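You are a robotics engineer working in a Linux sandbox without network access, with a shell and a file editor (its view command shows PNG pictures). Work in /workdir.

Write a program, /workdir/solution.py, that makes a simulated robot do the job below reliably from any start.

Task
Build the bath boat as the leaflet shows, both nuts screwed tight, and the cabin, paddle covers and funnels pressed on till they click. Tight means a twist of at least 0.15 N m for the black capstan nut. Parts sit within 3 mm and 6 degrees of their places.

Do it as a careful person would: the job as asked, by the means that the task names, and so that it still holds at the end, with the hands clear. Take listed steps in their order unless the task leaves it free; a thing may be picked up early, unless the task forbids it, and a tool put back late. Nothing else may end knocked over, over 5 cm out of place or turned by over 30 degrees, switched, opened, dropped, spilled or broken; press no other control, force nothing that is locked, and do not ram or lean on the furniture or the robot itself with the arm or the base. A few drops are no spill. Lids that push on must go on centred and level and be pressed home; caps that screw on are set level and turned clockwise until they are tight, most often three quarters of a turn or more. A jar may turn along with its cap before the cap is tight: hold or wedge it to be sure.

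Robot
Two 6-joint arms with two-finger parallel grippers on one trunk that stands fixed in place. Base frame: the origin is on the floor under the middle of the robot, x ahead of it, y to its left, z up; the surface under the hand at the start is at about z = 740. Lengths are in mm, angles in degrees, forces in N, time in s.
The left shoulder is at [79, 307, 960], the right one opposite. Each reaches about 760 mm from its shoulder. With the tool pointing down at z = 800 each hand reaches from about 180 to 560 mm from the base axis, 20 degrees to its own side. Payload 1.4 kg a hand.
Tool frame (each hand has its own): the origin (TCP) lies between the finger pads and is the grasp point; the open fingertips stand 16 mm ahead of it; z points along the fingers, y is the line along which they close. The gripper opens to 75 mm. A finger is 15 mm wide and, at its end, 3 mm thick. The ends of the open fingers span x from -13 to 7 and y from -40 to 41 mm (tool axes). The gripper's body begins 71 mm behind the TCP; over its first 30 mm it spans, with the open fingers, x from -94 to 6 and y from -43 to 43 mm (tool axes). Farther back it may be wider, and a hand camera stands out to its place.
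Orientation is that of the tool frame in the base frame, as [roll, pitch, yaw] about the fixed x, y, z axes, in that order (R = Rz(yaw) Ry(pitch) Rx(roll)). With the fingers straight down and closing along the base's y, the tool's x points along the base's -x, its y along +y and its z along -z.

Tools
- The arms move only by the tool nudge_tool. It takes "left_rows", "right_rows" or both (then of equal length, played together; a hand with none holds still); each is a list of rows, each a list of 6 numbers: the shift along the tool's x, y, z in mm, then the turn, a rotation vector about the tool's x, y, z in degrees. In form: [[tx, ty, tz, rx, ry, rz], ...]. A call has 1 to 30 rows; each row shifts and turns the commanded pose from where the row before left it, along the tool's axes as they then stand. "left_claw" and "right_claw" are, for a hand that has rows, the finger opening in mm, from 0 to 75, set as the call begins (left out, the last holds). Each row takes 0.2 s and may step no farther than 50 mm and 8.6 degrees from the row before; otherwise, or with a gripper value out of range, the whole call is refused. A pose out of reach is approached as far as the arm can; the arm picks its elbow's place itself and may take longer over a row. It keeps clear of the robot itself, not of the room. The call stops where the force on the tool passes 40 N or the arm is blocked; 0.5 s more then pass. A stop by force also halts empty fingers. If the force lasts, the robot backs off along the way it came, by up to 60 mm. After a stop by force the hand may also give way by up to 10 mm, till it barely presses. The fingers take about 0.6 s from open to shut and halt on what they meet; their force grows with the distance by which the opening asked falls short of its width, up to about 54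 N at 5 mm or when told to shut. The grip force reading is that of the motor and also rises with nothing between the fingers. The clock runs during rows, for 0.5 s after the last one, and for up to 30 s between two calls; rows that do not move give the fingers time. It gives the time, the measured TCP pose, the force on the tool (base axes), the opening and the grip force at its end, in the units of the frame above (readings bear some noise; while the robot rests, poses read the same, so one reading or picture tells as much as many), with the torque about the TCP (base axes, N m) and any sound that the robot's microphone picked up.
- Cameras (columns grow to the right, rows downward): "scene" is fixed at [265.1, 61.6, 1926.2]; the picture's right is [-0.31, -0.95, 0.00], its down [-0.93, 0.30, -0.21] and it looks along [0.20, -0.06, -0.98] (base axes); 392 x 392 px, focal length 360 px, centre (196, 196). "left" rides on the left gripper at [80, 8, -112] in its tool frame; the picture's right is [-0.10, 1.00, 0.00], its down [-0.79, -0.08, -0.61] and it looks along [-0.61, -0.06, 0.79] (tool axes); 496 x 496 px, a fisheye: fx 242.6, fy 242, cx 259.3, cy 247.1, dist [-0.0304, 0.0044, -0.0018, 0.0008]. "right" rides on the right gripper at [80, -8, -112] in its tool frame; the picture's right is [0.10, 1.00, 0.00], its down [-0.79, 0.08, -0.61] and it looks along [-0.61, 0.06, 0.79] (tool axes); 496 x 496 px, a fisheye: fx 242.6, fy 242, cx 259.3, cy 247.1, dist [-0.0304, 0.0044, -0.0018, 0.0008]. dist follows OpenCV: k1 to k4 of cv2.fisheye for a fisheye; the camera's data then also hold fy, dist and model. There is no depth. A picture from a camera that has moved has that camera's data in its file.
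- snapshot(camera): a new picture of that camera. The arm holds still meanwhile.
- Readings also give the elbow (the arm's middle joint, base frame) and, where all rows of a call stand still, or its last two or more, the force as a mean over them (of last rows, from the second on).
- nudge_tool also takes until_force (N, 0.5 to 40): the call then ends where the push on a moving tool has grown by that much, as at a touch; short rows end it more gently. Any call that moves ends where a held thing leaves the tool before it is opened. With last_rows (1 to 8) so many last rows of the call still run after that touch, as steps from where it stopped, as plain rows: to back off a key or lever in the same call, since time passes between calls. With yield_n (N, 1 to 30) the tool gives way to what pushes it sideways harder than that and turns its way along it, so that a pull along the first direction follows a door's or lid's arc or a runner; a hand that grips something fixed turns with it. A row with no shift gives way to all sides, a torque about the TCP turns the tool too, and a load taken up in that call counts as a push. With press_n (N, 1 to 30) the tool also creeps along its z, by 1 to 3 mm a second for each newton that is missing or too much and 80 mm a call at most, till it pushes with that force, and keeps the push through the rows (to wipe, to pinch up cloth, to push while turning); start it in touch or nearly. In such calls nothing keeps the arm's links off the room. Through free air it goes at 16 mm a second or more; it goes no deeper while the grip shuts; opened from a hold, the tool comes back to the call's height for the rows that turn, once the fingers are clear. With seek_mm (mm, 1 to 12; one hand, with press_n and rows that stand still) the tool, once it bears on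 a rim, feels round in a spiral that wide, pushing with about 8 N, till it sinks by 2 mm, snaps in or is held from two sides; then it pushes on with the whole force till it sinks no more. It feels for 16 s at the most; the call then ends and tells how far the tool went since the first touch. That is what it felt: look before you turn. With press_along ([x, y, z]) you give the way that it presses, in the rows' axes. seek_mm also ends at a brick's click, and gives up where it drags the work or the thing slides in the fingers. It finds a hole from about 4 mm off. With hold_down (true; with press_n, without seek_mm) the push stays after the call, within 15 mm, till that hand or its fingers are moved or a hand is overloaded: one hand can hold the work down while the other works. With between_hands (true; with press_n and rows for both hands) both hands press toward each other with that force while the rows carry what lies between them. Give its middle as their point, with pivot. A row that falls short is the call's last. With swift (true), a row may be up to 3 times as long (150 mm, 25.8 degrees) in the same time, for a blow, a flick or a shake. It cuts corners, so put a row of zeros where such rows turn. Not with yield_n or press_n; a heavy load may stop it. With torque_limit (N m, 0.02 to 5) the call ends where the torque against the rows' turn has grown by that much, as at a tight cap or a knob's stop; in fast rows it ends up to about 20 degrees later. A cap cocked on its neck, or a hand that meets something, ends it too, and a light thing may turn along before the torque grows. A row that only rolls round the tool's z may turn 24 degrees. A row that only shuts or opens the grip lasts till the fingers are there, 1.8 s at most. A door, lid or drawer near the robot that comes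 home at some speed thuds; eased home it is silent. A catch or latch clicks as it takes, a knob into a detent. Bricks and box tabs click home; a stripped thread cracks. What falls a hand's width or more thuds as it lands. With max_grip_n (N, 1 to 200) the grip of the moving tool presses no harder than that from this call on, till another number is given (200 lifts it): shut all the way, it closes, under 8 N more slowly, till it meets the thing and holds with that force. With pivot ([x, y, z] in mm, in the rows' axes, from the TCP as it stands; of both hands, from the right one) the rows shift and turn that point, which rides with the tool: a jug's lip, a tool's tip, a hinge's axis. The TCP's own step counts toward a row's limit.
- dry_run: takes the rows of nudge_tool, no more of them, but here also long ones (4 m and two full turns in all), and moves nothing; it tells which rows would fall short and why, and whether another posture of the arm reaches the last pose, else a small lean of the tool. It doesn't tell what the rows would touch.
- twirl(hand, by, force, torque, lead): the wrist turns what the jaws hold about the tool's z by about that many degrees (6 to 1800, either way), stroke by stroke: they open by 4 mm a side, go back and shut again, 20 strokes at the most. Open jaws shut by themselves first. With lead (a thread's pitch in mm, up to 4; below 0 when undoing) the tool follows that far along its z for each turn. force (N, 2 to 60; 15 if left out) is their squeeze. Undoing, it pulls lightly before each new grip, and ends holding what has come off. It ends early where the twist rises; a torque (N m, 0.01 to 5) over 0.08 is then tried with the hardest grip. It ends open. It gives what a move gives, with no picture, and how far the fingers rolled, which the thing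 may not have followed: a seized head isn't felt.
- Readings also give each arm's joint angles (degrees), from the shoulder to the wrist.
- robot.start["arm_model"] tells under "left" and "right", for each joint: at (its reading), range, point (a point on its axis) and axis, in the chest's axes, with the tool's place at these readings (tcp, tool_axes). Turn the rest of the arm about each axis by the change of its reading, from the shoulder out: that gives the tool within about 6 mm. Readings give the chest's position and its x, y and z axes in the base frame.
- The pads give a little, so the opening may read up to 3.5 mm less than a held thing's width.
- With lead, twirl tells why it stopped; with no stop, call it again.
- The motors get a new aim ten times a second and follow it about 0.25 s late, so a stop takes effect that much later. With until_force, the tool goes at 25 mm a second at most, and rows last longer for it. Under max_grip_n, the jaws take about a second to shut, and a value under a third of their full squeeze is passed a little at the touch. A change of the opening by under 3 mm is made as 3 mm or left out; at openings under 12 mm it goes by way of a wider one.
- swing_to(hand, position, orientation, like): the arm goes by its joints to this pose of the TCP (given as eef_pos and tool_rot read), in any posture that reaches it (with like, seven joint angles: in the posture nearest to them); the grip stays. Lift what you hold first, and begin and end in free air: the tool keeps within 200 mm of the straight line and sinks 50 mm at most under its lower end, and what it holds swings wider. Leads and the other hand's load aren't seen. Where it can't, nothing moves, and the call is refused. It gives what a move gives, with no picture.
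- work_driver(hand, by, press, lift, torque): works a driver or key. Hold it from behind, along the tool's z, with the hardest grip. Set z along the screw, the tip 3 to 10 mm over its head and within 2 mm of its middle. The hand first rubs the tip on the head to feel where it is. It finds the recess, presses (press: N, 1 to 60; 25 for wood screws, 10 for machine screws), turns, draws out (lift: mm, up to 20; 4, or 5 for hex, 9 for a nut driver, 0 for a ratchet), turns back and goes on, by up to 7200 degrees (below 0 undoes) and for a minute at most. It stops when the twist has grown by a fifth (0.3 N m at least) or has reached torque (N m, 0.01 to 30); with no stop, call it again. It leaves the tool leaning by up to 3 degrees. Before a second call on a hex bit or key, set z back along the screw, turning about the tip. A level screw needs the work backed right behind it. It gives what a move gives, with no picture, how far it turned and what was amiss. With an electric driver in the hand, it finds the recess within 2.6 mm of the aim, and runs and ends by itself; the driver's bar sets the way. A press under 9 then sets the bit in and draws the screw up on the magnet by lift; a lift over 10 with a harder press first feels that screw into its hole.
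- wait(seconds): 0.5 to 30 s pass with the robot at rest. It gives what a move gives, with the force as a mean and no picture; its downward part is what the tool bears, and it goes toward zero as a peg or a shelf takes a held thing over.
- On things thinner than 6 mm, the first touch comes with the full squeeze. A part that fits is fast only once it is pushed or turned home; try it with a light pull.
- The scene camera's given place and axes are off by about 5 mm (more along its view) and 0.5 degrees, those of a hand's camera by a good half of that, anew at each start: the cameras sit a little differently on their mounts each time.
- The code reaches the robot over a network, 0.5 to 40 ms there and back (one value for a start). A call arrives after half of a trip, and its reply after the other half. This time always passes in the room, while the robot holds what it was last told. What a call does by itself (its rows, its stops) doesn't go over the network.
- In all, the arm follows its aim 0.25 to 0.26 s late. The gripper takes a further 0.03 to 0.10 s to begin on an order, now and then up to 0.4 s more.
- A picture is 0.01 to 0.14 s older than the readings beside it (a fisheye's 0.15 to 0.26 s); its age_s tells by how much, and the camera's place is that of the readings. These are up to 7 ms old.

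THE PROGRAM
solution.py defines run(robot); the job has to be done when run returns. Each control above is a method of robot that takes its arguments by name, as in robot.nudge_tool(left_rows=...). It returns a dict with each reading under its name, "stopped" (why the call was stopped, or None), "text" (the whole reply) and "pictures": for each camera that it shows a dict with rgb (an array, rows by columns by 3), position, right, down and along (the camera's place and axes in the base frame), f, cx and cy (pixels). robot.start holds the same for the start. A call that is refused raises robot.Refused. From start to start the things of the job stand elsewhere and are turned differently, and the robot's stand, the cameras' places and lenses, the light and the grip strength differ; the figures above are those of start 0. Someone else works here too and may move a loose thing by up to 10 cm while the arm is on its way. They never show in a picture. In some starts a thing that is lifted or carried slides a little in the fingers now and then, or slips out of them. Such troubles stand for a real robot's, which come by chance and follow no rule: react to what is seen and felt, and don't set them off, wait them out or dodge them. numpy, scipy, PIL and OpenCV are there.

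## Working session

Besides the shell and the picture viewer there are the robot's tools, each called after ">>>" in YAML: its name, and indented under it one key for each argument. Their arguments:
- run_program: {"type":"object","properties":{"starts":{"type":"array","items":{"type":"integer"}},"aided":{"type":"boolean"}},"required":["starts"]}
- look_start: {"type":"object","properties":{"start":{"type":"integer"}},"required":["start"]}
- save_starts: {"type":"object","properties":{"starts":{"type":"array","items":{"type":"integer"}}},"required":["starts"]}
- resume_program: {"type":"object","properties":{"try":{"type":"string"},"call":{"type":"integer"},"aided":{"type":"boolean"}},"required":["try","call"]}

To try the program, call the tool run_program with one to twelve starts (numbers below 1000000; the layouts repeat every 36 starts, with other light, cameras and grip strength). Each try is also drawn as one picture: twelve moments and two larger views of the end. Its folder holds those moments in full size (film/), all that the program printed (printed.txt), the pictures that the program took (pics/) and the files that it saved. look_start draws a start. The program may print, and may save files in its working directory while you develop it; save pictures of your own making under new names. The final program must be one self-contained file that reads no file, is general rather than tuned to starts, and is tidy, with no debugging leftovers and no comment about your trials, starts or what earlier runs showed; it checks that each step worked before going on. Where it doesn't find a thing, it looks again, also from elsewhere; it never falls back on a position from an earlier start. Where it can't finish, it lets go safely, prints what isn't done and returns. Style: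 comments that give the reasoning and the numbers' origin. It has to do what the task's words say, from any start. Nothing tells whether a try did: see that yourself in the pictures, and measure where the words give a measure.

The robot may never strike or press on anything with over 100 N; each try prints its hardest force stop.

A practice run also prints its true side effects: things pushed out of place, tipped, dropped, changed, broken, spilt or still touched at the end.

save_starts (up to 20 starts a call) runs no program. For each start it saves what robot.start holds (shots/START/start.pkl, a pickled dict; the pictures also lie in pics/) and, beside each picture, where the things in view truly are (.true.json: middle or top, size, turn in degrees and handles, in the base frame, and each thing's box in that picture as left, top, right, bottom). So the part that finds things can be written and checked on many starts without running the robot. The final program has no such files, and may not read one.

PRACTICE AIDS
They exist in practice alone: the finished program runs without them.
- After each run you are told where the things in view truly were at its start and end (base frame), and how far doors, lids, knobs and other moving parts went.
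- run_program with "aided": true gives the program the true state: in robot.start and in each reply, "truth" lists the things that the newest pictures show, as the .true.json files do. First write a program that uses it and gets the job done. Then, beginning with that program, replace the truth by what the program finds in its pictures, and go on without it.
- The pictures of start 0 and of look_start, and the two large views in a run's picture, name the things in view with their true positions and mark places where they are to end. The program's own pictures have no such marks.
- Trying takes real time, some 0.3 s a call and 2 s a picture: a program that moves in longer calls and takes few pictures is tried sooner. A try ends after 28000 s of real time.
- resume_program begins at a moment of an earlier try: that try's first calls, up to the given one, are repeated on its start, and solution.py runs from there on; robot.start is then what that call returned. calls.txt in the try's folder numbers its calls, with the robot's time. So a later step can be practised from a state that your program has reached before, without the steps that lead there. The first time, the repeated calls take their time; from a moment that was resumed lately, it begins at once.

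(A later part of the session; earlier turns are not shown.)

```bash
cd /workdir && cat src/i_hands.py
```

```text
from h_plan import *

# ------------------------------------------------------------------ handling

SQUEEZE = 30   # N: holds the heaviest part ten times over, and is harmless to hard plastic
PITCH = 1.25   # of the posts' M8 thread
TIGHT = 0.27   # N m: the 0.15 asked for, and more than the joints' friction can add to the reading


class Hands:
    """Takes, lays down and fits parts, aiming by the hand's own camera."""

    def __init__(self, world, table, boat):
        self.world, self.table, self.boat = world, table, boat

    def use(self, arm, aim=None):
        """Only one arm works at a time; the other waits, raised, on its own side."""
        for other in self.world.arms:
            rest, other.aimed = PARKED + [12 * other.sign, 0, 0, 0, 0, 0], None
            if other is not arm and np.abs(other.q - rest).max() > 5:
                travel(other, self.table.relief(), other.pose_at(rest))
        if arm:
            arm.aimed = aim

    # ---- looking

    def see(self, arm, *things):
        """Take a picture and fit these things in it, in this order. Returns the fits of those that were found."""
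        world, found = self.world, {}
        picture = world.look(arm)
        for thing in things:
            if thing.holder:
                world.jostle([thing], 0.15, 0.3)
                upsets = [world.sliding([thing], 3, 8), world.sliding([thing], 6, 25)]
            elif thing not in self.boat:
                upsets = [world.sliding([thing], 8, 10)]
            else:
                upsets = [] if set(found) & set(self.boat) else [world.sliding(self.boat, 8, 4)]
            fit = world.observe(picture, thing, 0.38, upsets)
            if fit:
                found[thing] = fit
        return found

    def landmarks(self, base):
        """The big parts of the boat, and the base; the deck first, as it hides most of the hull."""
        return sorted((thing for thing in self.boat if thing is base or thing.name in ('hull', 'deck', 'roof')),
                      key=lambda thing: thing.name != 'deck')

    def sees_boat(self, arm, base):
        """Look at the held part and the boat. Whether enough of the boat showed to aim by."""
        fits = self.see(arm, *[arm.held] * bool(arm.held), *self.landmarks(base))
        return sum(fit.length for thing, fit in fits.items() if thing in self.boat) > 150

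    def approach(self, arm, T, base, claw=None):
        """Go to a pose over the boat, and make sure where the boat is."""
        back = 50 * unit(T[:3, 0] * [-1, -1, 0])
        for pose in (T, shift(*back) @ raised(T, 25)):   # from there, a big part in the hand doesn't hide it
            travel(arm, self.table.relief(), pose, claw)
            self.world.jostle(self.boat, 2, 0.7)
            if self.sees_boat(arm, base):
                return
        self.landmarks(None)[0].lost = True
        raise Setback('the boat is not where it was')

    def misfit(self, arm, thing, slot, base):
        """Look at a part on the boat. Returns how far it is off its seat, in mm and degrees, or None if it isn't seen."""
        world = self.world
        seats = slot.T @ thing.symmetries
        seat = seats[np.argmax(((base.T @ seats)[:, :3, :3] * thing.T[:3, :3]).sum((1, 2)))]
        world.tie(thing, base, base.T @ seat, [0.7, 0.7, 3, 2, 2, 1.5])
        world.jostle(self.boat, 1, 0.4)
        if thing not in self.see(arm, *[other for other in self.landmarks(base) if other is not thing], thing):
            return None
        print('   misfit', twist_to(base.T @ seat, thing.T))   # dbg
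        return np.linalg.norm(twist_to(base.T @ seat, thing.T).reshape(2, 3), axis=1)

    # ---- taking and laying down

    def close_in(self, arm, thing, tool, claw):
        """Come near a thing on the table, looking at it from two distances. tool gives the pose for a distance."""
        self.use(arm, tool(0))
        travel(arm, self.table.relief(), tool(BACK_OFF), claw)
        for back in (BACK_OFF, 18):
            arm.settle(tool(back), back / 5, turn_tolerance=3)
            self.world.jostle([thing], 1.5, 1.5)
            if not self.see(arm, thing):
                thing.lost = True
                raise Setback(f'the {thing.name} is not where it was')

    def pick(self, thing, hold):
        arm, world = hold.arm, self.world

        def tool(back):
            middle = apply(thing.T, hold.middle)
            return shift(*middle) @ turn(z=hold.skew) @ shift(*-middle) @ thing.T @ hold.pose @ shift(z=-back)
        self.close_in(arm, thing, tool, hold.width + 16 + abs(hold.skew) / 3)
        arm.settle(tool(0), 1.2, turn_tolerance=1.5, tries=3)
        T = inv(arm.pose()) @ thing.T
        arm.grip(0, max_grip_n=SQUEEZE)
        if not max(hold.width - 5, 1.5) < arm.opening < hold.width + 2 + abs(hold.skew) / 3:
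            world.jostle([thing], 4, 8)
            raise Setback(f'the fingers missed the {thing.name}')
        # The fingers centre the pinch between them and turn it square to themselves.
        middle = apply(T, hold.middle)
        closing = T[:3, :3] @ hold.pose[:3, 1]
        square = frame(rot(unit(np.cross(closing, [0, 1, 0])) * angle_between(closing, [0, 1, 0])))
        pinch = middle * [1, 0, 1]
        world.place(thing, shift(*pinch) @ square @ shift(*-middle) @ T, [1.5, 0.5, 1, 1, 1.5, 1.5], arm, pinch)
        arm.held, arm.pinch, arm.span, arm.planned = thing, pinch, arm.opening, hold
        arm.step_to(raised(arm.pose(), 35), learn=False, speed=0.2)
        self.see(arm, thing)

    def let_go(self, arm):
        """Book the held thing as standing where it is now."""
        thing, arm.held = arm.held, None
        self.world.place(thing, thing.pose(), LYING)

    def release(self, arm, play):
        self.let_go(arm)
        arm.grip(arm.opening + 2 + play)
        arm.step_to(arm.pose() @ shift(z=-BACK_OFF), learn=False, speed=0.25)
        arm.swing(arm.command)

    def put_down(self, thing, T):
        arm = thing.holder
        self.use(arm, T @ inv(thing.T))
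        travel(arm, self.table.relief(), raised(arm.aimed, 20))
        self.see(arm, thing)
        arm.settle(raised(T, 5) @ inv(thing.T), 2.5, turn_tolerance=2)
        arm.step_to(raised(T, -2.5) @ inv(thing.T), learn=False, speed=0.1)
        self.release(arm, 14)
        self.world.place(thing, laid_flat(thing, thing.T), LYING)
        thing.lost = not self.see(arm, thing)

    def tow(self, thing):
        """Slide a thing along with 5 N on its top: the rubber fingertips grip it far better than the table does."""
        arm, touch, way = self.table.tow(thing)
        self.close_in(arm, thing, lambda back: thing.T @ touch @ shift(z=-back), 40)
        arm.grip(0)
        arm.settle(thing.T @ touch, 1.5, tries=2)
        arm.push(arm.command, 5)
        arm.sweep(shift(*way) @ arm.pose(), force=5)
        self.world.place(thing, shift(*way) @ thing.T, LYING)
        arm.step_to(raised(arm.pose(), 45), learn=False, speed=0.25)
        thing.lost = True

    # ---- fitting

    def insert(self, thing, slot, base, symmetry):
        """Slide a held part onto its place.

        The parts have about 0.6 mm of play, and the arm lands as far off from stroke to stroke.
        So it tries with a light touch till the part sinks; rubbing or pressing would drag the boat.
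        """
        arm, world = thing.holder, self.world

        def seat():
            return base.T @ slot.T @ symmetry

        def tool(height):
            return raised(seat(), height) @ inv(thing.T)

        def offset():   # under load, the arm bends and reads too low
            return thing.pose()[:3, 3] - seat()[:3, 3] + 0.4 * max(arm.force[2], 0) * UP
        self.use(arm, tool(0))
        self.approach(arm, tool(slot.depth + 15), base)
        aims = np.mgrid[-3:3.1:0.25, -3:3.1:0.25].reshape(2, -1).T
        chance, lead = (1 + (aims ** 2).sum(1)) ** -2.0, None   # of the part being truly centred when it seems to be there
        for attempt in range(25):
            aim = aims[np.argmax(chance)]
            new, way = arm.come_down(shift(*aim) @ tool(slot.depth + 3), lead)
            lead = new if lead is None else lead + (new - lead) / min(attempt + 1, 3)
            self.sees_boat(arm, base)
            print('   hover', aim, offset() - slot.depth * UP, twist_to(seat(), thing.pose())[3:], arm.force)   # dbg
            if np.linalg.norm(offset()[:2] - aim) > 1.3:
                continue
            chance *= 1 - 0.6 * np.exp(-0.5 * ((aims - offset()[:2]) ** 2).sum(1) / 0.55 ** 2)
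            arm.go_on(offset()[2] - slot.depth + 5.5, way)
            print('   down', offset() - slot.depth * UP, arm.force)   # dbg
            if offset()[2] < slot.depth - 2.3:
                break
            world.jostle(self.boat, 0.3, 0.1)
        else:
            raise Setback(f'the {thing.name} does not go on')
        for _ in range(5):
            if offset()[2] > slot.thread + 1.5 and arm.force[2] < 7:
                arm.go_on(min(offset()[2] - slot.thread + 2, 14), 0)
                print('   home', offset(), arm.force)   # dbg
        if arm.force[2] > 4:   # or the hand would spring down as it lets go
            arm.swing(arm.q)

    def screw(self, nut, slot, base):
        """Turn a nut down its post, stroke by stroke, till it is tight.

        The hand presses down meanwhile: unweighted, the boat would turn along at 0.06 N m.
        """
        world, seat = self.world, base.T @ slot.T
        gap = np.clip(nut.T[2, 3] - seat[2, 3], 0, slot.thread)

        def tool(yaw, height=0.0):   # the fingertips reach to 6 mm from the nut's underside
            return frame(about(2, yaw) @ DOWN, apply(base.T @ slot.T, (0, 0, gap + 22 + height)))
        # The longest stroke that an arm has room for, with 20 degrees to spare; it spans whole ribs of the nut.
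        costs = np.array([hold_costs(arm, self.table.relief(without=nut), tool(np.arange(0, 360, 5)), 36) for arm in world.arms])
        costs = np.array([np.max([np.roll(costs, k, axis=1) for k in range(9 * ribs + 5)], axis=0) + 12 / ribs for ribs in (1, 2, 3, 4)])
        if np.isinf(costs.min()):
            raise Setback(f'no hand stands upright over the {nut.name}')
        ribs, which, k = np.unravel_index(np.argmin(costs), costs.shape)
        arm, start, stroke = world.arms[which], 5 * k, 45 * (ribs + 1)
        print('   screw', arm.side, start, stroke, costs.min(), gap)   # dbg
        self.use(arm)
        self.approach(arm, tool(start, 25), base, 40)
        for _ in range(3600 // stroke):
            arm.settle(tool(start), 1.5, tries=3)
            arm.follow([arm.command] * 2 + [arm.q + arm.spring(arm.q, 10)], claw=0, max_grip_n=SQUEEZE)
            if abs(arm.opening - 26) > 4:
                raise Setback(f'the fingers missed the {nut.name}')
            try:
                arm.sweep(frame(tool(start - stroke), arm.pose()[:3, 3] - PITCH * stroke / 360 * UP), -stroke, 10, torque_limit=0.15)
                tight = False
            except Setback:
                tight = self.tighten(arm)
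            turned = wrap(start - heading(-arm.pose()[:, 0]) - 100) + 100
            print('   stroke', round(turned), arm.force, arm.torque, arm.opening, arm.pose()[:3, 3] - tool(0)[:3, 3])   # dbg
            gap = 0 if tight else max(gap - PITCH * turned / 360, 0)
            world.tie(nut, base, raised(base.T @ slot.T, gap), [0.2] * 6)
            if tight:
                arm.grip(40)
                arm.step_to(raised(arm.pose(), 45), learn=False, speed=0.25)
                world.jostle(self.boat, 3, 3)
                return arm
            arm.sweep(tool(start, 3), turned, claw=40)
            world.jostle(self.boat, 3, 2)
            self.sees_boat(arm, base)
        raise Setback(f'the {nut.name} does not get tight')

    def tighten(self, arm):
        """Wind on in small steps. The twist must show both in the reading and in how far the last joint trails."""
        arm.follow([arm.command, arm.q + arm.spring(arm.q, 15)], claw=0, max_grip_n=200)
        T, start = arm.pose(), arm.q - arm.joints_for(arm.pose())
        for angle in range(3, 25, 3):
            q = start + arm.joints_for(twisted(T, np.r_[0, 0, 0, -angle * UP]))
            arm.follow([q + arm.spring(q, 15 + angle / 4)])
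            twist = min(arm.torque[2], ((arm.command - arm.q - DEAD_BAND) * STIFFNESS)[5])
            print('   tighten', angle, round(twist, 2), arm.torque[2], arm.force)   # dbg
            if twist > TIGHT or angle >= 9 and twist < 0.08:
                break
        arm.swing(arm.q)
        return twist > TIGHT

    def press(self, thing, spot, forces):
        """Press on a spot with shut fingertips, harder and harder, till it clicks. Returns the arm, and whether it did."""
        relief, arms = self.table.relief(), self.world.arms
        T = np.array([self.table.touches(arm, apply(thing.T, spot), 30) for arm in arms])
        costs = np.array([hold_costs(arm, relief, raised(poses, 4), 0) for arm, poses in zip(arms, T)]) + 16 * (1 + T[..., 2, 2])
        if np.isinf(costs.min()):
            raise Setback(f'no hand gets at the {thing.name}')
        which, k = np.unravel_index(np.argmin(costs), costs.shape)
        arm, offset = arms[which], T[which, k, :3, 3] - apply(thing.T, spot)

        def tool(height):
            return frame(T[which, k], apply(thing.T, spot) + offset + height * UP)
        self.use(arm, tool(0))
        self.approach(arm, tool(25), thing, 40)
        arm.grip(0)
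        way = arm.come_down(tool(3))[1]
        self.sees_boat(arm, thing)
        if np.linalg.norm(twist_to(arm.pose(), tool(3))[:2]) > 1.5:
            way = arm.come_down(tool(3), arm.command - arm.q)[1]
        arm.go_on(8, way)
        touch, clicks = arm.command, arm.clicks
        for force in forces:
            arm.push(touch, force)
            print('   pushed', arm.side, force, apply(arm.pose(), (0, 0, 16)) - apply(thing.T, spot), arm.force)   # dbg
            if arm.clicks > clicks:
                break
        arm.push(touch, 0)
        arm.step_to(tool(45), learn=False, speed=0.25)
        arm.grip(50)
        return arm, arm.clicks > clicks

    def regroup(self):
        """After a setback: note what didn't work, and get the hand clear."""
        for arm in self.world.arms:
            if arm.held and (arm.opening < 1.5 or 'left the tool' in str(arm.reply['stopped'])):
                arm.held.lost = True
                self.let_go(arm)
            if arm.aimed is not None:
                arm.failed.append(arm.aimed)
            if arm.pose()[2, 3] < TABLE_Z + 160:
                arm.swing(arm.q)
                if not arm.held:
                    arm.grip(arm.opening + 12)
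                arm.follow(np.clip(arm.joints_for(raised(arm.pose() @ shift(z=-15), 20)[None]), LOWEST, HIGHEST), speed=0.2)
```

```bash
cd /workdir && cat src/j_job.py dev/spy.py dev/tail_steps.py dev/build.py dev/sub.py
```

```text
from i_hands import *

# ----------------------------------------------------------------------- job

# Survey poses of the left hand (the right one's are mirrored): x, y, z, the way it faces, its tilt forward.
LOOKOUTS = ((400, 170, 970, -20, 18), (330, 130, 950, -15, 0), (340, 340, 950, 5, 0), (420, 390, 940, 40, 22),
            (520, 350, 920, 5, 30), (500, 140, 920, -10, 30))
ALLOWED = (3, 6)   # mm and degrees by which a part may be off its place


class Job:
    def __init__(self, robot):
        self.robot, self.things = robot, kit()
        self.world = World(robot, self.things)
        self.part = {thing.name: thing for thing in self.things}
        self.pictures = []

    def lookout(self, arm, k):
        x, y, z, facing, tilt = LOOKOUTS[k]
        return arm.joints_for(shift(x, arm.sign * y, z) @ turn(z=arm.sign * facing) @ turn(y=180 - tilt))

    def park(self, arm):
        arm.follow([PARKED + [12 * arm.sign, 0, 0, 0, 0, 0]], claw=75)

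    def glance(self, arm, q):
        """Go to q, take a picture and calibrate on the fingers and the hull."""
        world, hull = self.world, self.part['hull']
        arm.follow(q)
        picture = world.look(arm)
        self.pictures.append(picture)
        world.observe(picture)
        if hull.T is None:
            for score, T in sightings(world, [picture], hull)[:1]:
                if score > 0.45:
                    world.place(hull, shift(T[0, 3], T[1, 3], TABLE_Z) @ turn(z=heading(T[:, 0])), [25, 25, 0.1, 0.05, 0.05, 6])
        if hull.T is not None:
            world.observe(picture, hull)

    def calibrate(self, arm):
        visited, home = [arm.q], self.lookout(arm, 0)
        for k in range(8):
            target = apply(self.part['hull'].T, [60 * (k % 3 - 1), 0, 20])
            T = viewpoints(arm, target, (330, 260)[k % 2])
            x, y, z = np.concatenate([apply(T, BODY_POINTS), fingers_at(T, 75)], axis=1).T
            # The room isn't known yet, but this box over the middle of the table is free.
            options = arm.joints_for(T[((x > SHELF) & (x < 620) & (np.abs(y) < 480) & (z > TABLE_Z + 110)).all(0)])
            if len(options):
                apart = np.linalg.norm((options[:, None] - visited) * [1, 1, 1, 1, 1, 0.4], axis=2).min(1)
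                visited.append(options[np.argmax(apart)])
                self.glance(arm, [home, visited[-1]])
        arm.follow([home])

    def survey(self):
        for arm in self.world.arms:
            arm.swing(PARKED + [12 * arm.sign, 0, 0, 0, 0, 0])
        doubt = self.world.P.copy()
        for arm in self.world.arms:
            for k in range(len(LOOKOUTS)):
                self.glance(arm, [self.lookout(arm, k)])
            self.calibrate(arm)
            self.park(arm)
        # The first pictures were fitted from a poor guess, so start the filter anew from where it has got to.
        hull = self.part['hull']
        for _ in range(2):
            self.world.P = doubt.copy()
            self.world.loosen(hull, [25, 25, 0.1, 0.05, 0.05, 6])
            self.world.review(self.pictures[::-1], [None, hull])

    def take_stock(self):
        """Find all parts in the survey's pictures. The small pale ones come last: they resemble patches of the cabin."""
        world, part = self.world, self.part
        pale = [part['ballast bar'], part['wheelhouse']]
        assign(world, self.pictures, [thing for thing in self.things if thing.T is None and thing.colours and thing not in pale])
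        assign(world, self.pictures, pale)
        if part['wheels'].T is not None and part['mast'].T is not None:
            wheels, mast = part['wheels'].middle(), part['mast'].middle()
            T = shift(*wheels[:2], TABLE_Z) @ turn(z=heading(mast - wheels) - heading(SOCKET))
            world.place(part['holder'], T, LYING)
            plate = footprint(part['holder'], T)
            for thing in self.things:   # what overlaps the holder's plate may lean on it
                if thing.T is not None and thing.stands is thing.rests and thing.pinches:
                    if min(gap_to(plate, corner) for corner in apply(thing.T, thing.shape.corners)) < 2:
                        world.loosen(thing, [0, 0, 4, 8, 8, 0])
        world.review(self.pictures, [thing for thing in self.things if thing.T is not None and thing.colours])
        for thing in self.things:
            thing.lost = thing.T is None and bool(thing.colours)
            if thing.stands is not thing.rests:   # from now on it may also lie on the table
                thing.stands = thing.stands + thing.rests
        self.table = Table(world, self.pictures)
        self.boat, self.grips, self.pictures = [part['hull']], {}, []
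        self.hands = Hands(world, self.table, self.boat)

    def views_of(self, place, distance):
        """Three views of a place for a free hand: the steepest, and two from other sides."""
        relief, views = self.table.relief(), []
        for arm in sorted(self.world.arms, key=lambda arm: np.linalg.norm(place - arm.shoulder) + 300 * bool(arm.held)):
            T = viewpoints(arm, place, distance)
            T = T[relief.admits(arm, T) & (relief.over(fingers_at(T, 75), 14) > (90 if arm.held else 25))]
            sights = unit((T @ arm.mount)[:, :3, 3] - place)
            merit = sights[:, 2].copy()
            while len(T) and len(views) < 3:
                k = np.argmax(merit)
                views.append((arm, T[k]))
                merit -= np.maximum(0.5 - np.linalg.norm(sights - sights[k], axis=1), 0)
        return views

    def find(self, thing):
        """Look for a thing that isn't where it was: first around there, then all over the table."""
        world, pictures = self.world, []
        was = {other: other.T for other in (self.boat if thing in self.boat else [thing])}
        views = [] if thing.T is None else self.views_of(np.r_[thing.middle()[:2], TABLE_Z], 290)
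        views += [(arm, arm.pose_at(self.lookout(arm, k))) for arm in world.arms for k in range(len(LOOKOUTS))]
        for arm, T in views:
            self.hands.use(arm)
            travel(arm, self.table.relief(), T, None if arm.held else 75)
            pictures.append(world.look(arm))
            if len(pictures) > 1:
                for other in was:
                    other.T = None
                assign(world, pictures, [thing], lambda place: self.table.room[cells(place)])
                thing.lost = thing.T is None
                for other, T in was.items():
                    if thing.lost:
                        other.T = T
                    elif other is not thing:
                        world.tie(other, thing, thing.T @ inv(was[thing]) @ T, [0.3] * 6)
                if not thing.lost:
                    return
        raise Setback(f'the {thing.name} is nowhere to be seen')

    def fetch(self, thing, goal):
        """Get the thing into a hand that can bring it to its goal. Returns the symmetry it will get there with."""
        if thing.shape not in self.grips:
            self.grips[thing.shape] = Grips(thing)
        for _ in range(6):
            if thing.lost:
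                self.find(thing)
            route = Route(self.table, thing, self.grips[thing.shape], goal)
            if not thing.holder:
                hold = route.first_hold()
                if np.isinf(hold.cost):
                    self.hands.tow(thing)
                    continue
                self.hands.pick(thing, hold)
            stop = route.best_stop()
            if np.isinf(stop.cost):
                raise Setback(f'no way to put down the {thing.name}')
            if stop.symmetry is not None:
                return stop.symmetry
            self.hands.put_down(thing, stop.pose)
            if goal is None:
                return None
        raise Setback(f'the {thing.name} gets no nearer to its place')

    def moor(self):
        """Set the hull where both hands can work on it."""
        hull = self.part['hull']
        if not hull.holder:
            self.berth, blocking = self.table.berth(hull, [self.part['holder'], self.part['deck']])
            for thing in [arm.held for arm in self.world.arms if arm.held] + blocking:
                self.fetch(thing, None)
        if self.berth is not None:
            self.fetch(hull, self.berth)
            self.hands.put_down(hull, self.berth)

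    def inspect(self, arm, thing, slot, base):
        """How far a part is off its seat. If it doesn't show there from any side, it has to be found."""
        misfit = self.hands.misfit(arm, thing, slot, base)
        for arm, T in self.views_of(thing.middle(), 200) if misfit is None else ():
            self.hands.use(arm)
            travel(arm, self.table.relief(), T, 75)
            misfit = self.hands.misfit(arm, thing, slot, base)
            if misfit is not None:
                break
        if misfit is None:
            self.boat.remove(thing)
            thing.lost = True
            raise Setback(f'the {thing.name} is not on the boat')
        return misfit

    def mount(self, slot):
        thing, base, hands, arm = self.part[slot.part], self.part[slot.base], self.hands, None
        if thing not in self.boat:
            symmetry = self.fetch(thing, base.T @ slot.T)
            arm, clicks = thing.holder, thing.holder.clicks
            hands.insert(thing, slot, base, symmetry)
            self.boat.append(thing)
            hands.release(arm, 8)
            if slot.spot and arm.clicks > clicks:
                return
        if slot.thread:
            arm = hands.screw(thing, slot, base)
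        misfit = self.inspect(arm or self.world.arms[0], thing, slot, base)
        if slot.spot and (misfit < (6, 6)).all():
            if not hands.press(thing, slot.spot, (10, 18, 25, 31, 35))[1]:
                raise Setback(f'the {thing.name} does not click')
            self.world.tie(thing, base, frame(thing.T, (base.T @ slot.T)[:3, 3]), [0.3] * 6)
        elif (misfit > ALLOWED).any():
            self.boat.remove(thing)
            raise Setback(f'the {thing.name} does not sit right')

    def persist(self, step, *arguments):
        """Carry out a step; after a setback, see how things stand and go on from there."""
        for attempt in range(7):
            try:
                if attempt:
                    self.hands.regroup()
                for thing in self.boat:
                    if thing.lost:
                        self.find(thing)
                return step(*arguments)
            except Setback as setback:
                reason = setback
                print('  SETBACK', reason)   # dbg
        raise reason
# development only: logging wrappers; exec'd inside the built solution
import pickle,time,contextlib,traceback,sys,os
np.set_printoptions(precision=1,suppress=True,linewidth=200)
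LOOKS=open('looks.pkl','wb');REC=[None];BASE=[0]
def ncall(): return REC[0].n+BASE[0]
def _wrap(cls,name,before=None,after=None):
    f=getattr(cls,name)
    def g(self,*a,**k):
        if before: before(self,*a,**k)
        r=f(self,*a,**k)
        if after: after(self,r,*a,**k)
        return r
    setattr(cls,name,g)
_seen=[]
def _obs(w,r,p,thing=None,*a,**k):
    if thing is None or getattr(p,'n',None)!=REC[0].n: return
    _seen.append(f"{thing.name.split()[-1][:5]}{'' if r else '!'} {w.last.score:.2f}/{w.last.support:.2f}/{w.last.length:.0f}")
    pickle.dump((p.n,p.T,p.arm.side,p.arm.mount,p.arm.opening,thing.name,w.last.T,w.last.score,bool(r),{t.name:inv(p.T)@t.pose() for t in w.things if t.T is not None}),LOOKS);LOOKS.flush()
def _look(w,p,arm): p.n=REC[0].n;_seen.clear()
_wrap(World,'observe',after=_obs);_wrap(World,'look',after=_look)
_wrap(Hands,'see',after=lambda h,r,arm,*t,**k: print(f'  #{REC[0].n} see',' '.join(_seen)))
def lean(T): return round(float(np.degrees(np.arccos(np.clip(-T[2,2],-1,1)))))
_wrap(Hands,'pick',lambda h,t,hold: print(f' pick {t.name} {hold.arm.side} at',t.middle()[:2].round(),'lean',lean(t.T@hold.pose),'w',hold.width,'skew',hold.skew,f'cost {hold.cost:.1f} call',ncall()),
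      lambda h,r,t,hold: print('  held: span',hold.arm.span,'pinch',apply(t.T,hold.middle),'planned',apply(inv(hold.pose),hold.middle),'turned',twist_to(inv(hold.pose),t.T)[3:]))
_wrap(Hands,'put_down',lambda h,t,T: print(f' put {t.name} at',apply(T,t.shape.middle)[:2].round(),'lean',lean(T@inv(t.T)),'call',ncall()))
_wrap(Hands,'insert',lambda h,t,s,b,S,*a: print(f' insert {t.name} lean',lean(b.T@s.T@S@inv(t.T)),'call',ncall()))
def _read(a,r,reply):
    extra={k:v for k,v in reply.items() if not k.startswith(('left','right','chest','head','stopped ')) and k not in('t','text','pictures','truth','arm_model') and v}
    if extra and REC[0]: print(f'  #{REC[0].n}',extra)
_wrap(Arm,'read',after=_read)
def save_job(job,step):
    r=job.robot;pics=job.pictures;job.pictures=[];job.robot=job.world.robot=None;g=job.grips;job.grips={}
    for a in job.world.arms: a.robot=None;a.reply={k:v for k,v in a.reply.items() if k!='pictures'}
    state=dict(P=job.world.P,table=job.world.table,arms=[{k:v for k,v in vars(a).items() if k not in('robot','held','planned')} for a in job.world.arms],
      things={t.name:t.T for t in job.things},more={t.name:(t.stands,t.lost) for t in job.things},tab={k:v for k,v in vars(job.table).items() if k!='world'},boat=[t.name for t in job.boat],step=step,call=ncall(),t=r.last['t'])
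    pickle.dump(state,open(f'state{step}.pkl','wb'))
    job.robot=job.world.robot=r;job.pictures=pics;job.grips=g
    for a in job.world.arms: a.robot=r
def load_job(rec):
    """Find the saved state whose clock and pose match the resumed start."""
    import glob
    for f in sorted(glob.glob('/workdir/runs/*/state*.pkl'),reverse=True):
        st=pickle.load(open(f,'rb'))
        if abs(st['t']-rec.start['t'])<0.15: break
    else: raise RuntimeError('no state')
    start=dict(rec.start);first=pickle.load(open('/workdir/shots/0/start.pkl','rb'))
    rec.start={**first,**{k:v for k,v in start.items() if k!='pictures'}}
    job=Job(rec);job.world.P=st['P'];job.world.table=st['table']
    for a,v in zip(job.world.arms,st['arms']): vars(a).update(v)
    for t in job.things:
        t.T=st['things'][t.name]
        if 'more' in st: t.stands,t.lost=st['more'][t.name]
    job.table=Table.__new__(Table);vars(job.table).update(st['tab']);job.table.world=job.world
    job.boat=[job.part[n] for n in st['boat']];job.hands=Hands(job.world,job.table,job.boat);job.grips={};BASE[0]=st['call']
    print('resumed',f);return job,st['step']
def drive(robot,steps_of,last=99):
    rec=REC[0]=Recorder(robot);out=[]
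    with open('log.txt','w',buffering=1) as f, contextlib.redirect_stdout(f):
        try:
            if robot.start['t']>1: job,done=load_job(rec)
            else: job,done=Job(rec),-1
            for k,(name,step) in enumerate(steps_of(job)):
                if done<k<=last:
                    t0=time.process_time();print('==',k,name,'call',ncall());step();save_job(job,k);out.append(f'{k}:{ncall()}');print(f'   cpu {time.process_time()-t0:.0f}')
        except BaseException as e:
            traceback.print_exc(file=f);out.append(repr(e)[:150])
    print(' '.join(out))

TRUE={'rudder':'rudder','wheels':'wheels','bar':'bar','deck':'deck','nut':'nut','cabin':'boat cabin','roof':'roof','funnel':'funnel','wheelhouse':'wheelhouse','ring':'ring','mast':'mast'}
def report(job,slot):
    seen=REC[0].seen;th=job.part[slot.part];key=TRUE.get(slot.part.split()[-1],slot.part.split()[0]+' paddle')
    ref=[t for t in seen if 'hull' in t['name']];me=[t for t in seen if key in t['name']]
    if not ref or not me: return
    H=frame(turn(z=ref[0]['yaw']),ref[0]['centre'])@shift(*-job.part['hull'].shape.middle)
    T=slot.T;b=slot.base
    while b!='hull': s=[s for s in SLOTS if s.part==b][0];T=s.T@T;b=s.base
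    t=min(me,key=lambda t:np.linalg.norm(t['centre']-apply(H@T,th.shape.middle)))
    print('  TRUE',slot.part,apply(inv(H),t['centre'])-apply(T,th.shape.middle),'yaw',wrap(t['yaw']-ref[0]['yaw']),'tilt',t['tilt'],'hull',ref[0]['centre'],ref[0]['yaw'])
_wrap(Hands,'tow',lambda h,t: print(' tow',t.name,t.middle().round(),'call',ncall()))
_wrap(Job,'find',lambda j,t: print(' find',t.name,'call',ncall()),lambda j,r,t: print('  found at',t.middle().round(),'up',t.T[2,:3],'call',ncall()))
exec(open('/workdir/dev/spy.py').read())
class TooLong(BaseException): pass
def _guard(*a,**k):
    if REC[0].n>1500: raise TooLong()
_wrap(World,'look',_guard)
def attempt(job,s):
    if job.part[s.base] not in job.boat: print('  SKIPPED');return
    try: job.persist(job.mount,s);report(job,s)
    except Setback as e:
        print('  FAILED',s.part,e);FAILED.append(s.part)
        job.hands.regroup()
        for a in job.world.arms:
            if a.held: job.persist(job.fetch,a.held,None)
FAILED=[]
def steps_of(job):
    return [('survey',lambda:(job.survey(),job.take_stock())),('moor',lambda:job.persist(job.moor))]+[(s.part,lambda s=s:attempt(job,s)) for s in SLOTS]
def run(robot): drive(robot,steps_of);print('failed',FAILED)
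# concatenates src/*.py into solution.py; with an argument appends dev/<arg>.py as a development tail
import glob,re,sys
parts=[]
for f in sorted(glob.glob('/workdir/src/[a-z]_*.py')):
    parts.append(re.sub(r'^from [a-z]_\w+ import \*\n','',open(f).read(),flags=re.M).strip('\n'))
text='\n\n\n'.join(parts)+'\n'
if len(sys.argv)==1: text=re.sub(r'^.*# dbg\n','',text,flags=re.M)
else:
    text="import os\nos.environ['OMP_NUM_THREADS']=os.environ['OPENBLAS_NUM_THREADS']='1'\n"+text+"\n\nimport sys\nsys.path.insert(0,'/workdir/dev')\nfrom harness import *\n"+open(f'/workdir/dev/{sys.argv[1]}.py').read()
open('/workdir/solution.py','w').write(text)
def sub(p,*pairs):
    p='/workdir/'+p;s=open(p).read()
    for a,b in pairs:
        assert a in s,(p,a)
        s=s.replace(a,b)
    open(p,'w').write(s)
def between(p,a,b,new):
    p='/workdir/'+p;s=open(p).read();i=s.index(a);j=s.index(b,i) if b else len(s)
    open(p,'w').write(s[:i]+new+s[j:])
```

```bash
cd /workdir && cat src/f_search.py dev/harness.py dev/lk.py dev/t_acc.py; ls runs | tail -20; du -sh runs
```

```text
from e_world import *

# ------------------------------------------------------------------- finding

LYING = np.array([4, 4, 0.2, 0.3, 0.3, 5])   # the spread of a pose on the table that isn't refined yet


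def hand_mask(picture):
    """The pixels that the hand itself hides, or that lie outside the fisheye's circle."""
    if 'hand' not in picture.maps:
        steps = np.arange(0, picture.size, 4) + 1.5
        pixels = np.stack(np.meshgrid(steps, steps), -1).reshape(-1, 2)
        tool = inv(picture.arm.mount)
        hidden = np.isfinite(cast_scene([(picture.fingers, tool), (HAND_BODY, tool)], picture.rays(pixels))[0])
        hidden = (hidden | ~picture.shows(pixels, 2)).reshape(len(steps), -1).astype(np.uint8)
        picture.maps['hand'] = cv2.resize(cv2.dilate(hidden, np.ones((3, 3))), (picture.size,) * 2,
                                          interpolation=cv2.INTER_NEAREST) > 0
    return picture.maps['hand']


def patches(picture, thing):
    """The places where a patch of the thing's colours suggests that it lies."""
    like = np.max([picture.likeness(colour) for colour in thing.colours], axis=0)
    mask = ((like > 0.5) & (like > picture.likeness(TABLE)) & ~hand_mask(picture)).astype(np.uint8)
    mask = cv2.morphologyEx(mask, cv2.MORPH_CLOSE, np.ones((3, 3)))
    count, labels, stats, centres = cv2.connectedComponentsWithStats(mask)
    height = apply(thing.stands[-1], thing.shape.middle)[2]
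    side = np.sort(thing.shape.high - thing.shape.low)
    places = []
    for i in np.argsort(-stats[1:, 4]) + 1:
        place = picture.on_plane(centres[i], TABLE_Z + height)
        distance = np.linalg.norm(place - picture.T[:3, 3])
        area = stats[i, 4] * (distance / picture.focal[0]) ** 2
        if stats[i, 4] >= 8 and distance < 750 and thing.least < area < 2 * side[1] * side[2]:
            places.append(place)
    return places


def region_match(picture, thing, T, reach):
    """Paint the thing at pose T and slide that over the picture by up to reach mm.

    Returns a score (1: every pixel has its colour and none of them lies just outside) and the pose.
    """
    shape, seen = thing.shape, inv(picture.T) @ T
    pixels = picture.project(apply(seen, shape.corners))
    step = max(1.0, np.ptp(pixels, axis=0).max() / 48)
    slide = int(reach * picture.focal[0] / np.linalg.norm(apply(seen, shape.middle)) / step) + 1
    columns, rows = (np.arange(a - (3 + slide) * step, b + (3 + slide) * step, step) for a, b in zip(pixels.min(0), pixels.max(0)))
    grid = np.stack(np.meshgrid(columns, rows), -1)
    inner = grid[slide:-slide, slide:-slide]
    painted = cast_scene([(shape, seen)], picture.rays(inner.reshape(-1, 2)), picture.T[2, :3])[1].reshape(inner.shape[:2])
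    solid = painted != UNKNOWN
    known = picture.shows(grid, 1) & (picture.sample(grid, hand_mask(picture).astype(np.float32)) < 0.5)
    around = (cv2.dilate(solid.astype(np.uint8), np.ones((5, 5))) > 0) & ~solid
    table = picture.sample(grid, picture.likeness(TABLE))

    def correlate(values, template):
        return cv2.matchTemplate((values * known).astype(np.float32), template.astype(np.float32), cv2.TM_CCORR)

    colours = set(painted[solid]) - {GLARE, SHADED}
    if not colours:
        return 0.0, T
    like = {colour: picture.sample(grid, picture.likeness(colour)) for colour in colours}
    total = sum(correlate(like[colour] - 0.5 * table, painted == colour) for colour in colours)
    total = total - correlate(np.max([like[colour] for colour in colours], axis=0) * (1 - table), around)
    total /= np.isin(painted, list(colours)).sum()
    row, column = np.unravel_index(np.argmax(total), total.shape)
    middle = apply(T, shape.middle)
    pixel = picture.project(apply(seen, shape.middle)) + step * (np.array([column, row]) - slide)
    return float(total[row, column]), shift(*(picture.on_plane(pixel, middle[2]) - middle)) @ T


def in_view(picture, place, radius):
    """How well a picture shows a ball: the share of it that is clear, over the square of its distance in m."""
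    around = place + radius * np.array([[0, 0, 0], [1, 0, 0], [-1, 0, 0], [0, 1, 0], [0, -1, 0], [0.7, 0.7, 0], [-0.7, 0.7, 0],
                                        [0.7, -0.7, 0], [-0.7, -0.7, 0]])
    pixels = picture.project(apply(inv(picture.T), around))
    clear = picture.shows(pixels) & (picture.sample(pixels, hand_mask(picture).astype(np.float32)) < 0.5)
    return clear.mean() ** 4 / (np.linalg.norm(place - picture.T[:3, 3]) / 1000) ** 2


def guess_pose(world, picture, thing, place):
    """Try every way in which the thing could lie at a place. Returns the best score and pose."""
    guesses = []
    for rest in thing.stands:
        span = 360 if rest[2, 2] < 0.99 else 360 / thing.folds if thing.folds else 1
        for yaw in np.arange(0, span, 15):
            T = shift(place[0], place[1], TABLE_Z) @ turn(z=yaw) @ rest
            guesses.append(region_match(picture, thing, T, 8 + 0.5 * thing.shape.radius))
    guesses.sort(key=lambda guess: -guess[0])
    return [lay(world, picture, thing, T) for score, T in guesses[:4] if score > max(0.2, 0.7 * guesses[0][0])]


def sightings(world, pictures, thing, allowed=lambda place: True):
    """All that looks like the thing in these pictures, as (score, pose), the best first.

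    What lies on the table shows at the same place from everywhere; the leaflet's drawings don't.
    """
    places = np.array([place for picture in pictures for place in patches(picture, thing) if allowed(place)]).reshape(-1, 3)
    found, size = [], 12 + 0.6 * thing.shape.radius
    for _ in range(12):
        if len(places) == 0:
            break
        near = np.linalg.norm(places[:, None] - places, axis=2) < size
        group = near[np.argmax(near.sum(1))]
        place, places = np.median(places[group], axis=0), places[~group]
        quality = np.array([in_view(picture, place, 0.8 * thing.shape.radius) for picture in pictures])
        views = [pictures[i] for i in np.argsort(-quality)[:4] if quality[i] >= 0.25 * quality.max()]
        if group.sum() < 0.5 * len(views):
            continue
        options = []
        for view in views[:2]:
            for score, T in guess_pose(world, view, thing, place):
                regions = [region_match(picture, thing, T, 10)[0] for picture in views]
                options.append((score * np.clip(np.mean(regions) / 0.65, 0, 1), T))
            if max([score for score, T in options], default=0) > 0.55 or not options:
                break
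        if options:
            found.append(max(options, key=lambda option: option[0]))
    return sorted(found, key=lambda option: -option[0])


def lay(world, picture, thing, T):
    """Refine a guess of a thing lying on the table. Returns a score and the pose."""
    seen = inv(picture.T) @ T
    G = both(inv(picture.T)) @ lever(T[:3, 3] - apply(T, thing.shape.middle)) * [3, 3, 0.3, 0.3, 0.3, 6]
    covariance = G @ G.T + world.doubt(picture, T)
    fit = search_pose(picture, thing.shape, seen, covariance, world.bodies(picture, thing)[:2])
    return (fit.score + fit.support) / 2, picture.T @ fit.T


def laid_flat(thing, T):
    """The pose nearest to T in which the thing rests."""
    def misfit(pose):
        return np.linalg.norm(twist_to(T, pose)[2:])
    options = []
    for rest in thing.stands:
        for S in thing.symmetries:
            M = T[:3, :3] @ (rest @ S)[:3, :3].T
            yaw = heading((M[0, 0] + M[1, 1], M[1, 0] - M[0, 1]))
            options.append(shift(*apply(T, thing.shape.middle)[:2], TABLE_Z) @ turn(z=yaw) @ rest @ S)
    return min(options, key=misfit)


def footprint(thing, T):
    return cv2.convexHull(apply(T, thing.shape.corners)[:, :2].astype(np.float32))


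def gap_to(outline, place):
    """How far a place lies outside a convex outline (negative: inside)."""
    return -cv2.pointPolygonTest(outline, (float(place[0]), float(place[1])), True)


def assign(world, pictures, things, allowed=lambda place: True):
    """Give each of these things the best of its sightings that no other thing has taken."""
    taken = [footprint(thing, thing.T) for thing in world.things if thing.T is not None and not thing.holder]

    def free(place):
        return allowed(place) and all(gap_to(outline, place) > 3 for outline in taken)
    found = {}
    for thing in things:   # twins share their shape, and so their sightings
        if thing.shape not in found:
            found[thing.shape] = sightings(world, pictures, thing, free)
    options = [(score, thing, T) for thing in things for score, T in found[thing.shape]]
    for score, thing, T in sorted(options, key=lambda option: -option[0]):
        if score > 0.27 and thing.T is None and free(apply(T, thing.shape.middle)):
            world.place(thing, laid_flat(thing, T), LYING)
            taken.append(footprint(thing, thing.T))
import pickle,cv2,numpy as np,time,traceback,copy
cv2.setNumThreads(1)
def pack(r):
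    r=dict(r)
    if r.get('pictures'):
        r['pictures']={k:{**p,'rgb':cv2.imencode('.png',np.asarray(p['rgb']),[cv2.IMWRITE_PNG_COMPRESSION,1])[1]} for k,p in r['pictures'].items()}
    return r
def unpack(r):
    r=dict(r)
    if r.get('pictures'):
        r['pictures']={k:{**p,'rgb':cv2.imdecode(p['rgb'],cv2.IMREAD_COLOR)} for k,p in r['pictures'].items()}
    return r
class Recorder:
    """Logs every call and its reply to calls.pkl (a stream of pickles)."""
    def __init__(s,robot):
        s.seen=[];s.robot=robot;s.start=robot.start;s.Refused=robot.Refused;s.n=0;s.f=open('calls.pkl','wb');s.put('start',{},robot.start);s.last=robot.start
    def put(s,name,kw,r): pickle.dump((name,kw,pack(r)),s.f);s.f.flush()
    def __getattr__(s,name):
        if name.startswith('__'): raise AttributeError(name)
        def call(**kw):
            r=getattr(s.robot,name)(**kw);s.n+=1;s.put(name,kw,r);s.last=r if 't' in r else s.last;s.seen=r.get('truth') or s.seen;return r
        return call
def stream(path):
    L=[]
    with open(path,'rb') as f:
        while True:
            try: L.append(pickle.load(f))
            except EOFError: return L
class Ended(BaseException): pass
class Replay:
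    class Refused(Exception): pass
    def __init__(s,run,n=0):
        s.L=stream(f'/workdir/runs/{run}/calls.pkl');s.start=unpack(s.L[0][2]);s.n=n
    def __getattr__(s,name):
        if name.startswith('__'): raise AttributeError(name)
        def call(**kw):
            k=s.n+1
            while k<len(s.L) and s.L[k][0]!='snapshot': k+=1
            if name!='snapshot':
                k-=1
                while s.L[k][0]=='snapshot': k-=1
                return {**s.L[k][2],'stopped':None,'text':''}
            if k>=len(s.L): raise Ended(k)
            s.n=k;return unpack(s.L[k][2])
        return call
# python3 lk.py RUN n1 n2:name ... [half=..] [N=..] [raw=1]: overlays of recorded looks
from tools import *
def main(run,*args):
    opt=dict(a.split('=') for a in args if '=' in a);N=int(opt.get('N',330));K={t.name:t for t in kit()}
    want=[a.split(':') for a in args if '=' not in a];ns={int(w[0]) for w in want}
    C={}
    with open(f'/workdir/runs/{run}/calls.pkl','rb') as f:
        for i in range(max(ns)+1):
            c=pickle.load(f)
            if i in ns: C[i]=c
    L=stream(f'/workdir/runs/{run}/looks.pkl');ims=[]
    for w in want:
        n=int(w[0]);ls=[l for l in L if l[0]==n];_,T,side,mount,op,_,_,_,_,poses=ls[-1]
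        p=Picture(unpack(C[n][2])['pictures'][side]);p.T=T
        names=[l[5] for l in ls];focus=[k for k in K if w[1] in k][0] if len(w)>1 else names[0]
        items=[(K[k].shape,poses[k]) for k in names];hand=[(hand_shapes(op),inv(mount)),(HAND_BODY,inv(mount))]
        if 'fing' in opt: items.append(hand.pop(0))
        c=p.project(apply(poses[focus],K[focus].shape.middle));half=float(opt.get('half',55))
        if half>200: c=np.array([248,248.])
        if 'raw' in opt: ims.append(overlay(p,[],N,c,half))
        if opt.get('raw')!='2': ims.append(label(overlay(p,items,N,c,half,hand+[(K[k].shape,poses[k]) for k in poses if k not in names]),str(n)))
    out(grid(ims,min(len(ims),int(opt.get('cols',4)))))
if __name__=='__main__': main(*sys.argv[1:])
# acceptance of right fits and of fits where the thing isn't
from ds import *
def samples(prefix,per=14):
    f=f'/workdir/tmp/acc{prefix}.pkl'
    if os.path.exists(f): return pickle.load(open(f,'rb'))
    S={}
    for run in runs(prefix):
        for d in index(run):
            for l in d['looks']:
                name=l[5];t,est=true_of(d,name)
                if t is None or np.linalg.norm((t['centre']-est)*[1,1,5])>16 or (name=='wheels' and run[-1]=='3'): continue
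                if name=='ballast bar' and run[:3]=='026' and (run[-1]=='1' and d['n']>227 or run[-1]=='5' and d['n']>180 or run[-1]=='0' and d['n']>198): continue
                kind=name.split()[-1]+('H' if held(d,name) else 'T' if len(d['looks'])==1 and l[1][2,3]>0 and name!='hull' else 'B')
                S.setdefault(kind,[]).append((l[7],d,name))
    out={}
    for k,v in S.items():
        v.sort(key=lambda x:x[0]);v=[x for x in v if x[0]>0.15]
        out[k]=[v[i][1:] for i in sorted(set((np.linspace(0,1,per)**1.7*(len(v)-1)).astype(int)))] if v else []
    pickle.dump(out,open(f,'wb'));return out
def cov(p,T,kind,shape,mm,deg):
    if kind[-1]=='H': G=both(inv(p.mount))@lever((p.mount@T)[:3,3]-[0,0,9])*(np.repeat([mm,deg],3)*[1,.1,1,.15,1,.15])
    else: W=p.T@T;G=both(inv(p.T))@lever(W[:3,3]-apply(W,shape.middle))*(np.repeat([mm,deg],3)*[1,1,0,0,0,1])
    return G@G.T
def observe(p,shape,T,kind,others):
    base=np.diag(World.FIT_ERROR**2)+(0 if kind[-1]=='H' else np.diag([1,1,1,.06,.06,.06]))
    ups=[(.7,.8),(3,6)] if kind[-1]=='H' else [(2,2),(8,10)]
    fits=[search_pose(p,shape,T,base+cov(p,T,kind,shape,*u),others) for u in ups]
    return max(enumerate(fits),key=lambda o:o[1].score+.5*o[1].support-.1*o[0])[1]
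if __name__=='__main__':
  S=samples(sys.argv[1]);rng=np.random.default_rng(0);R={}
  for kind,v in sorted(S.items()):
    if sys.argv[2:] and not any(a in kind for a in sys.argv[2:]): continue
    pos,neg=[],[]
    for d,name in v:
        p=picture(d);shape=K[name].shape;T=p.poses[name];others=p.hand+[(K[k].shape,P) for k,P in p.poses.items() if k!=name]
        def err(f): return np.linalg.norm(apply(f.T,shape.middle)-apply(T,shape.middle))
        f=observe(p,shape,T,kind,others)
        if f.length<40: continue
        pos.append((f.score,f.support,getattr(f,'cover',0),err(f),d['n'],int(d['run'].split('start')[1])))
        if kind[-1]!='H':
            for r in (14,30,70):
                a=rng.uniform(0,6.3);f=observe(p,shape,inv(p.T)@shift(r*np.cos(a),r*np.sin(a))@p.T@T,kind,others)
                if err(f)>4 and f.length>25: neg.append((f.score,f.support,getattr(f,'cover',0),err(f)))
    if not pos: continue
    pos=np.array(pos);neg=np.array(neg).reshape(-1,4);R[kind]=pos,neg;w=pos[np.argmin(pos[:,0]+.5*pos[:,1])]
    m=lambda a:np.sort(a[:,0]+.5*a[:,1])
    print(f'{kind:12s}{len(pos):3d} med {np.median(pos[:,0]):.2f}/{np.median(pos[:,1]):.2f} worst {w[0]:.2f}/{w[1]:.2f} @{w[5]:.0f}#{w[4]:.0f} low',m(pos)[:3],f'err {pos[:,3].max():.1f}','neg',len(neg),m(neg)[::-1][:4],flush=True)
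  pickle.dump(R,open('/workdir/tmp/accR.pkl','wb'))
  P=np.vstack([v[0] for k,v in R.items() if k!='hullB']);Ng=np.vstack([v[1] for k,v in R.items() if k not in('deckB','hullB','roofB')]);p,n=P[:,0]+.5*P[:,1],Ng[:,0]+.5*Ng[:,1]
  print('ALL',len(p),len(n),' '.join(f'{t:.2f}:{(p<t).sum()}/{(n>t).sum()}' for t in np.arange(.4,.85,.05)))
017_start9
018_start9
019_start9
020_start9
021_start9
022_start9
023_start9
024_start9
025_start0
025_start1
025_start2
025_start3
025_start5
025_start7
026_start0
026_start1
026_start2
026_start3
026_start5
026_start7
1.5G	runs
```

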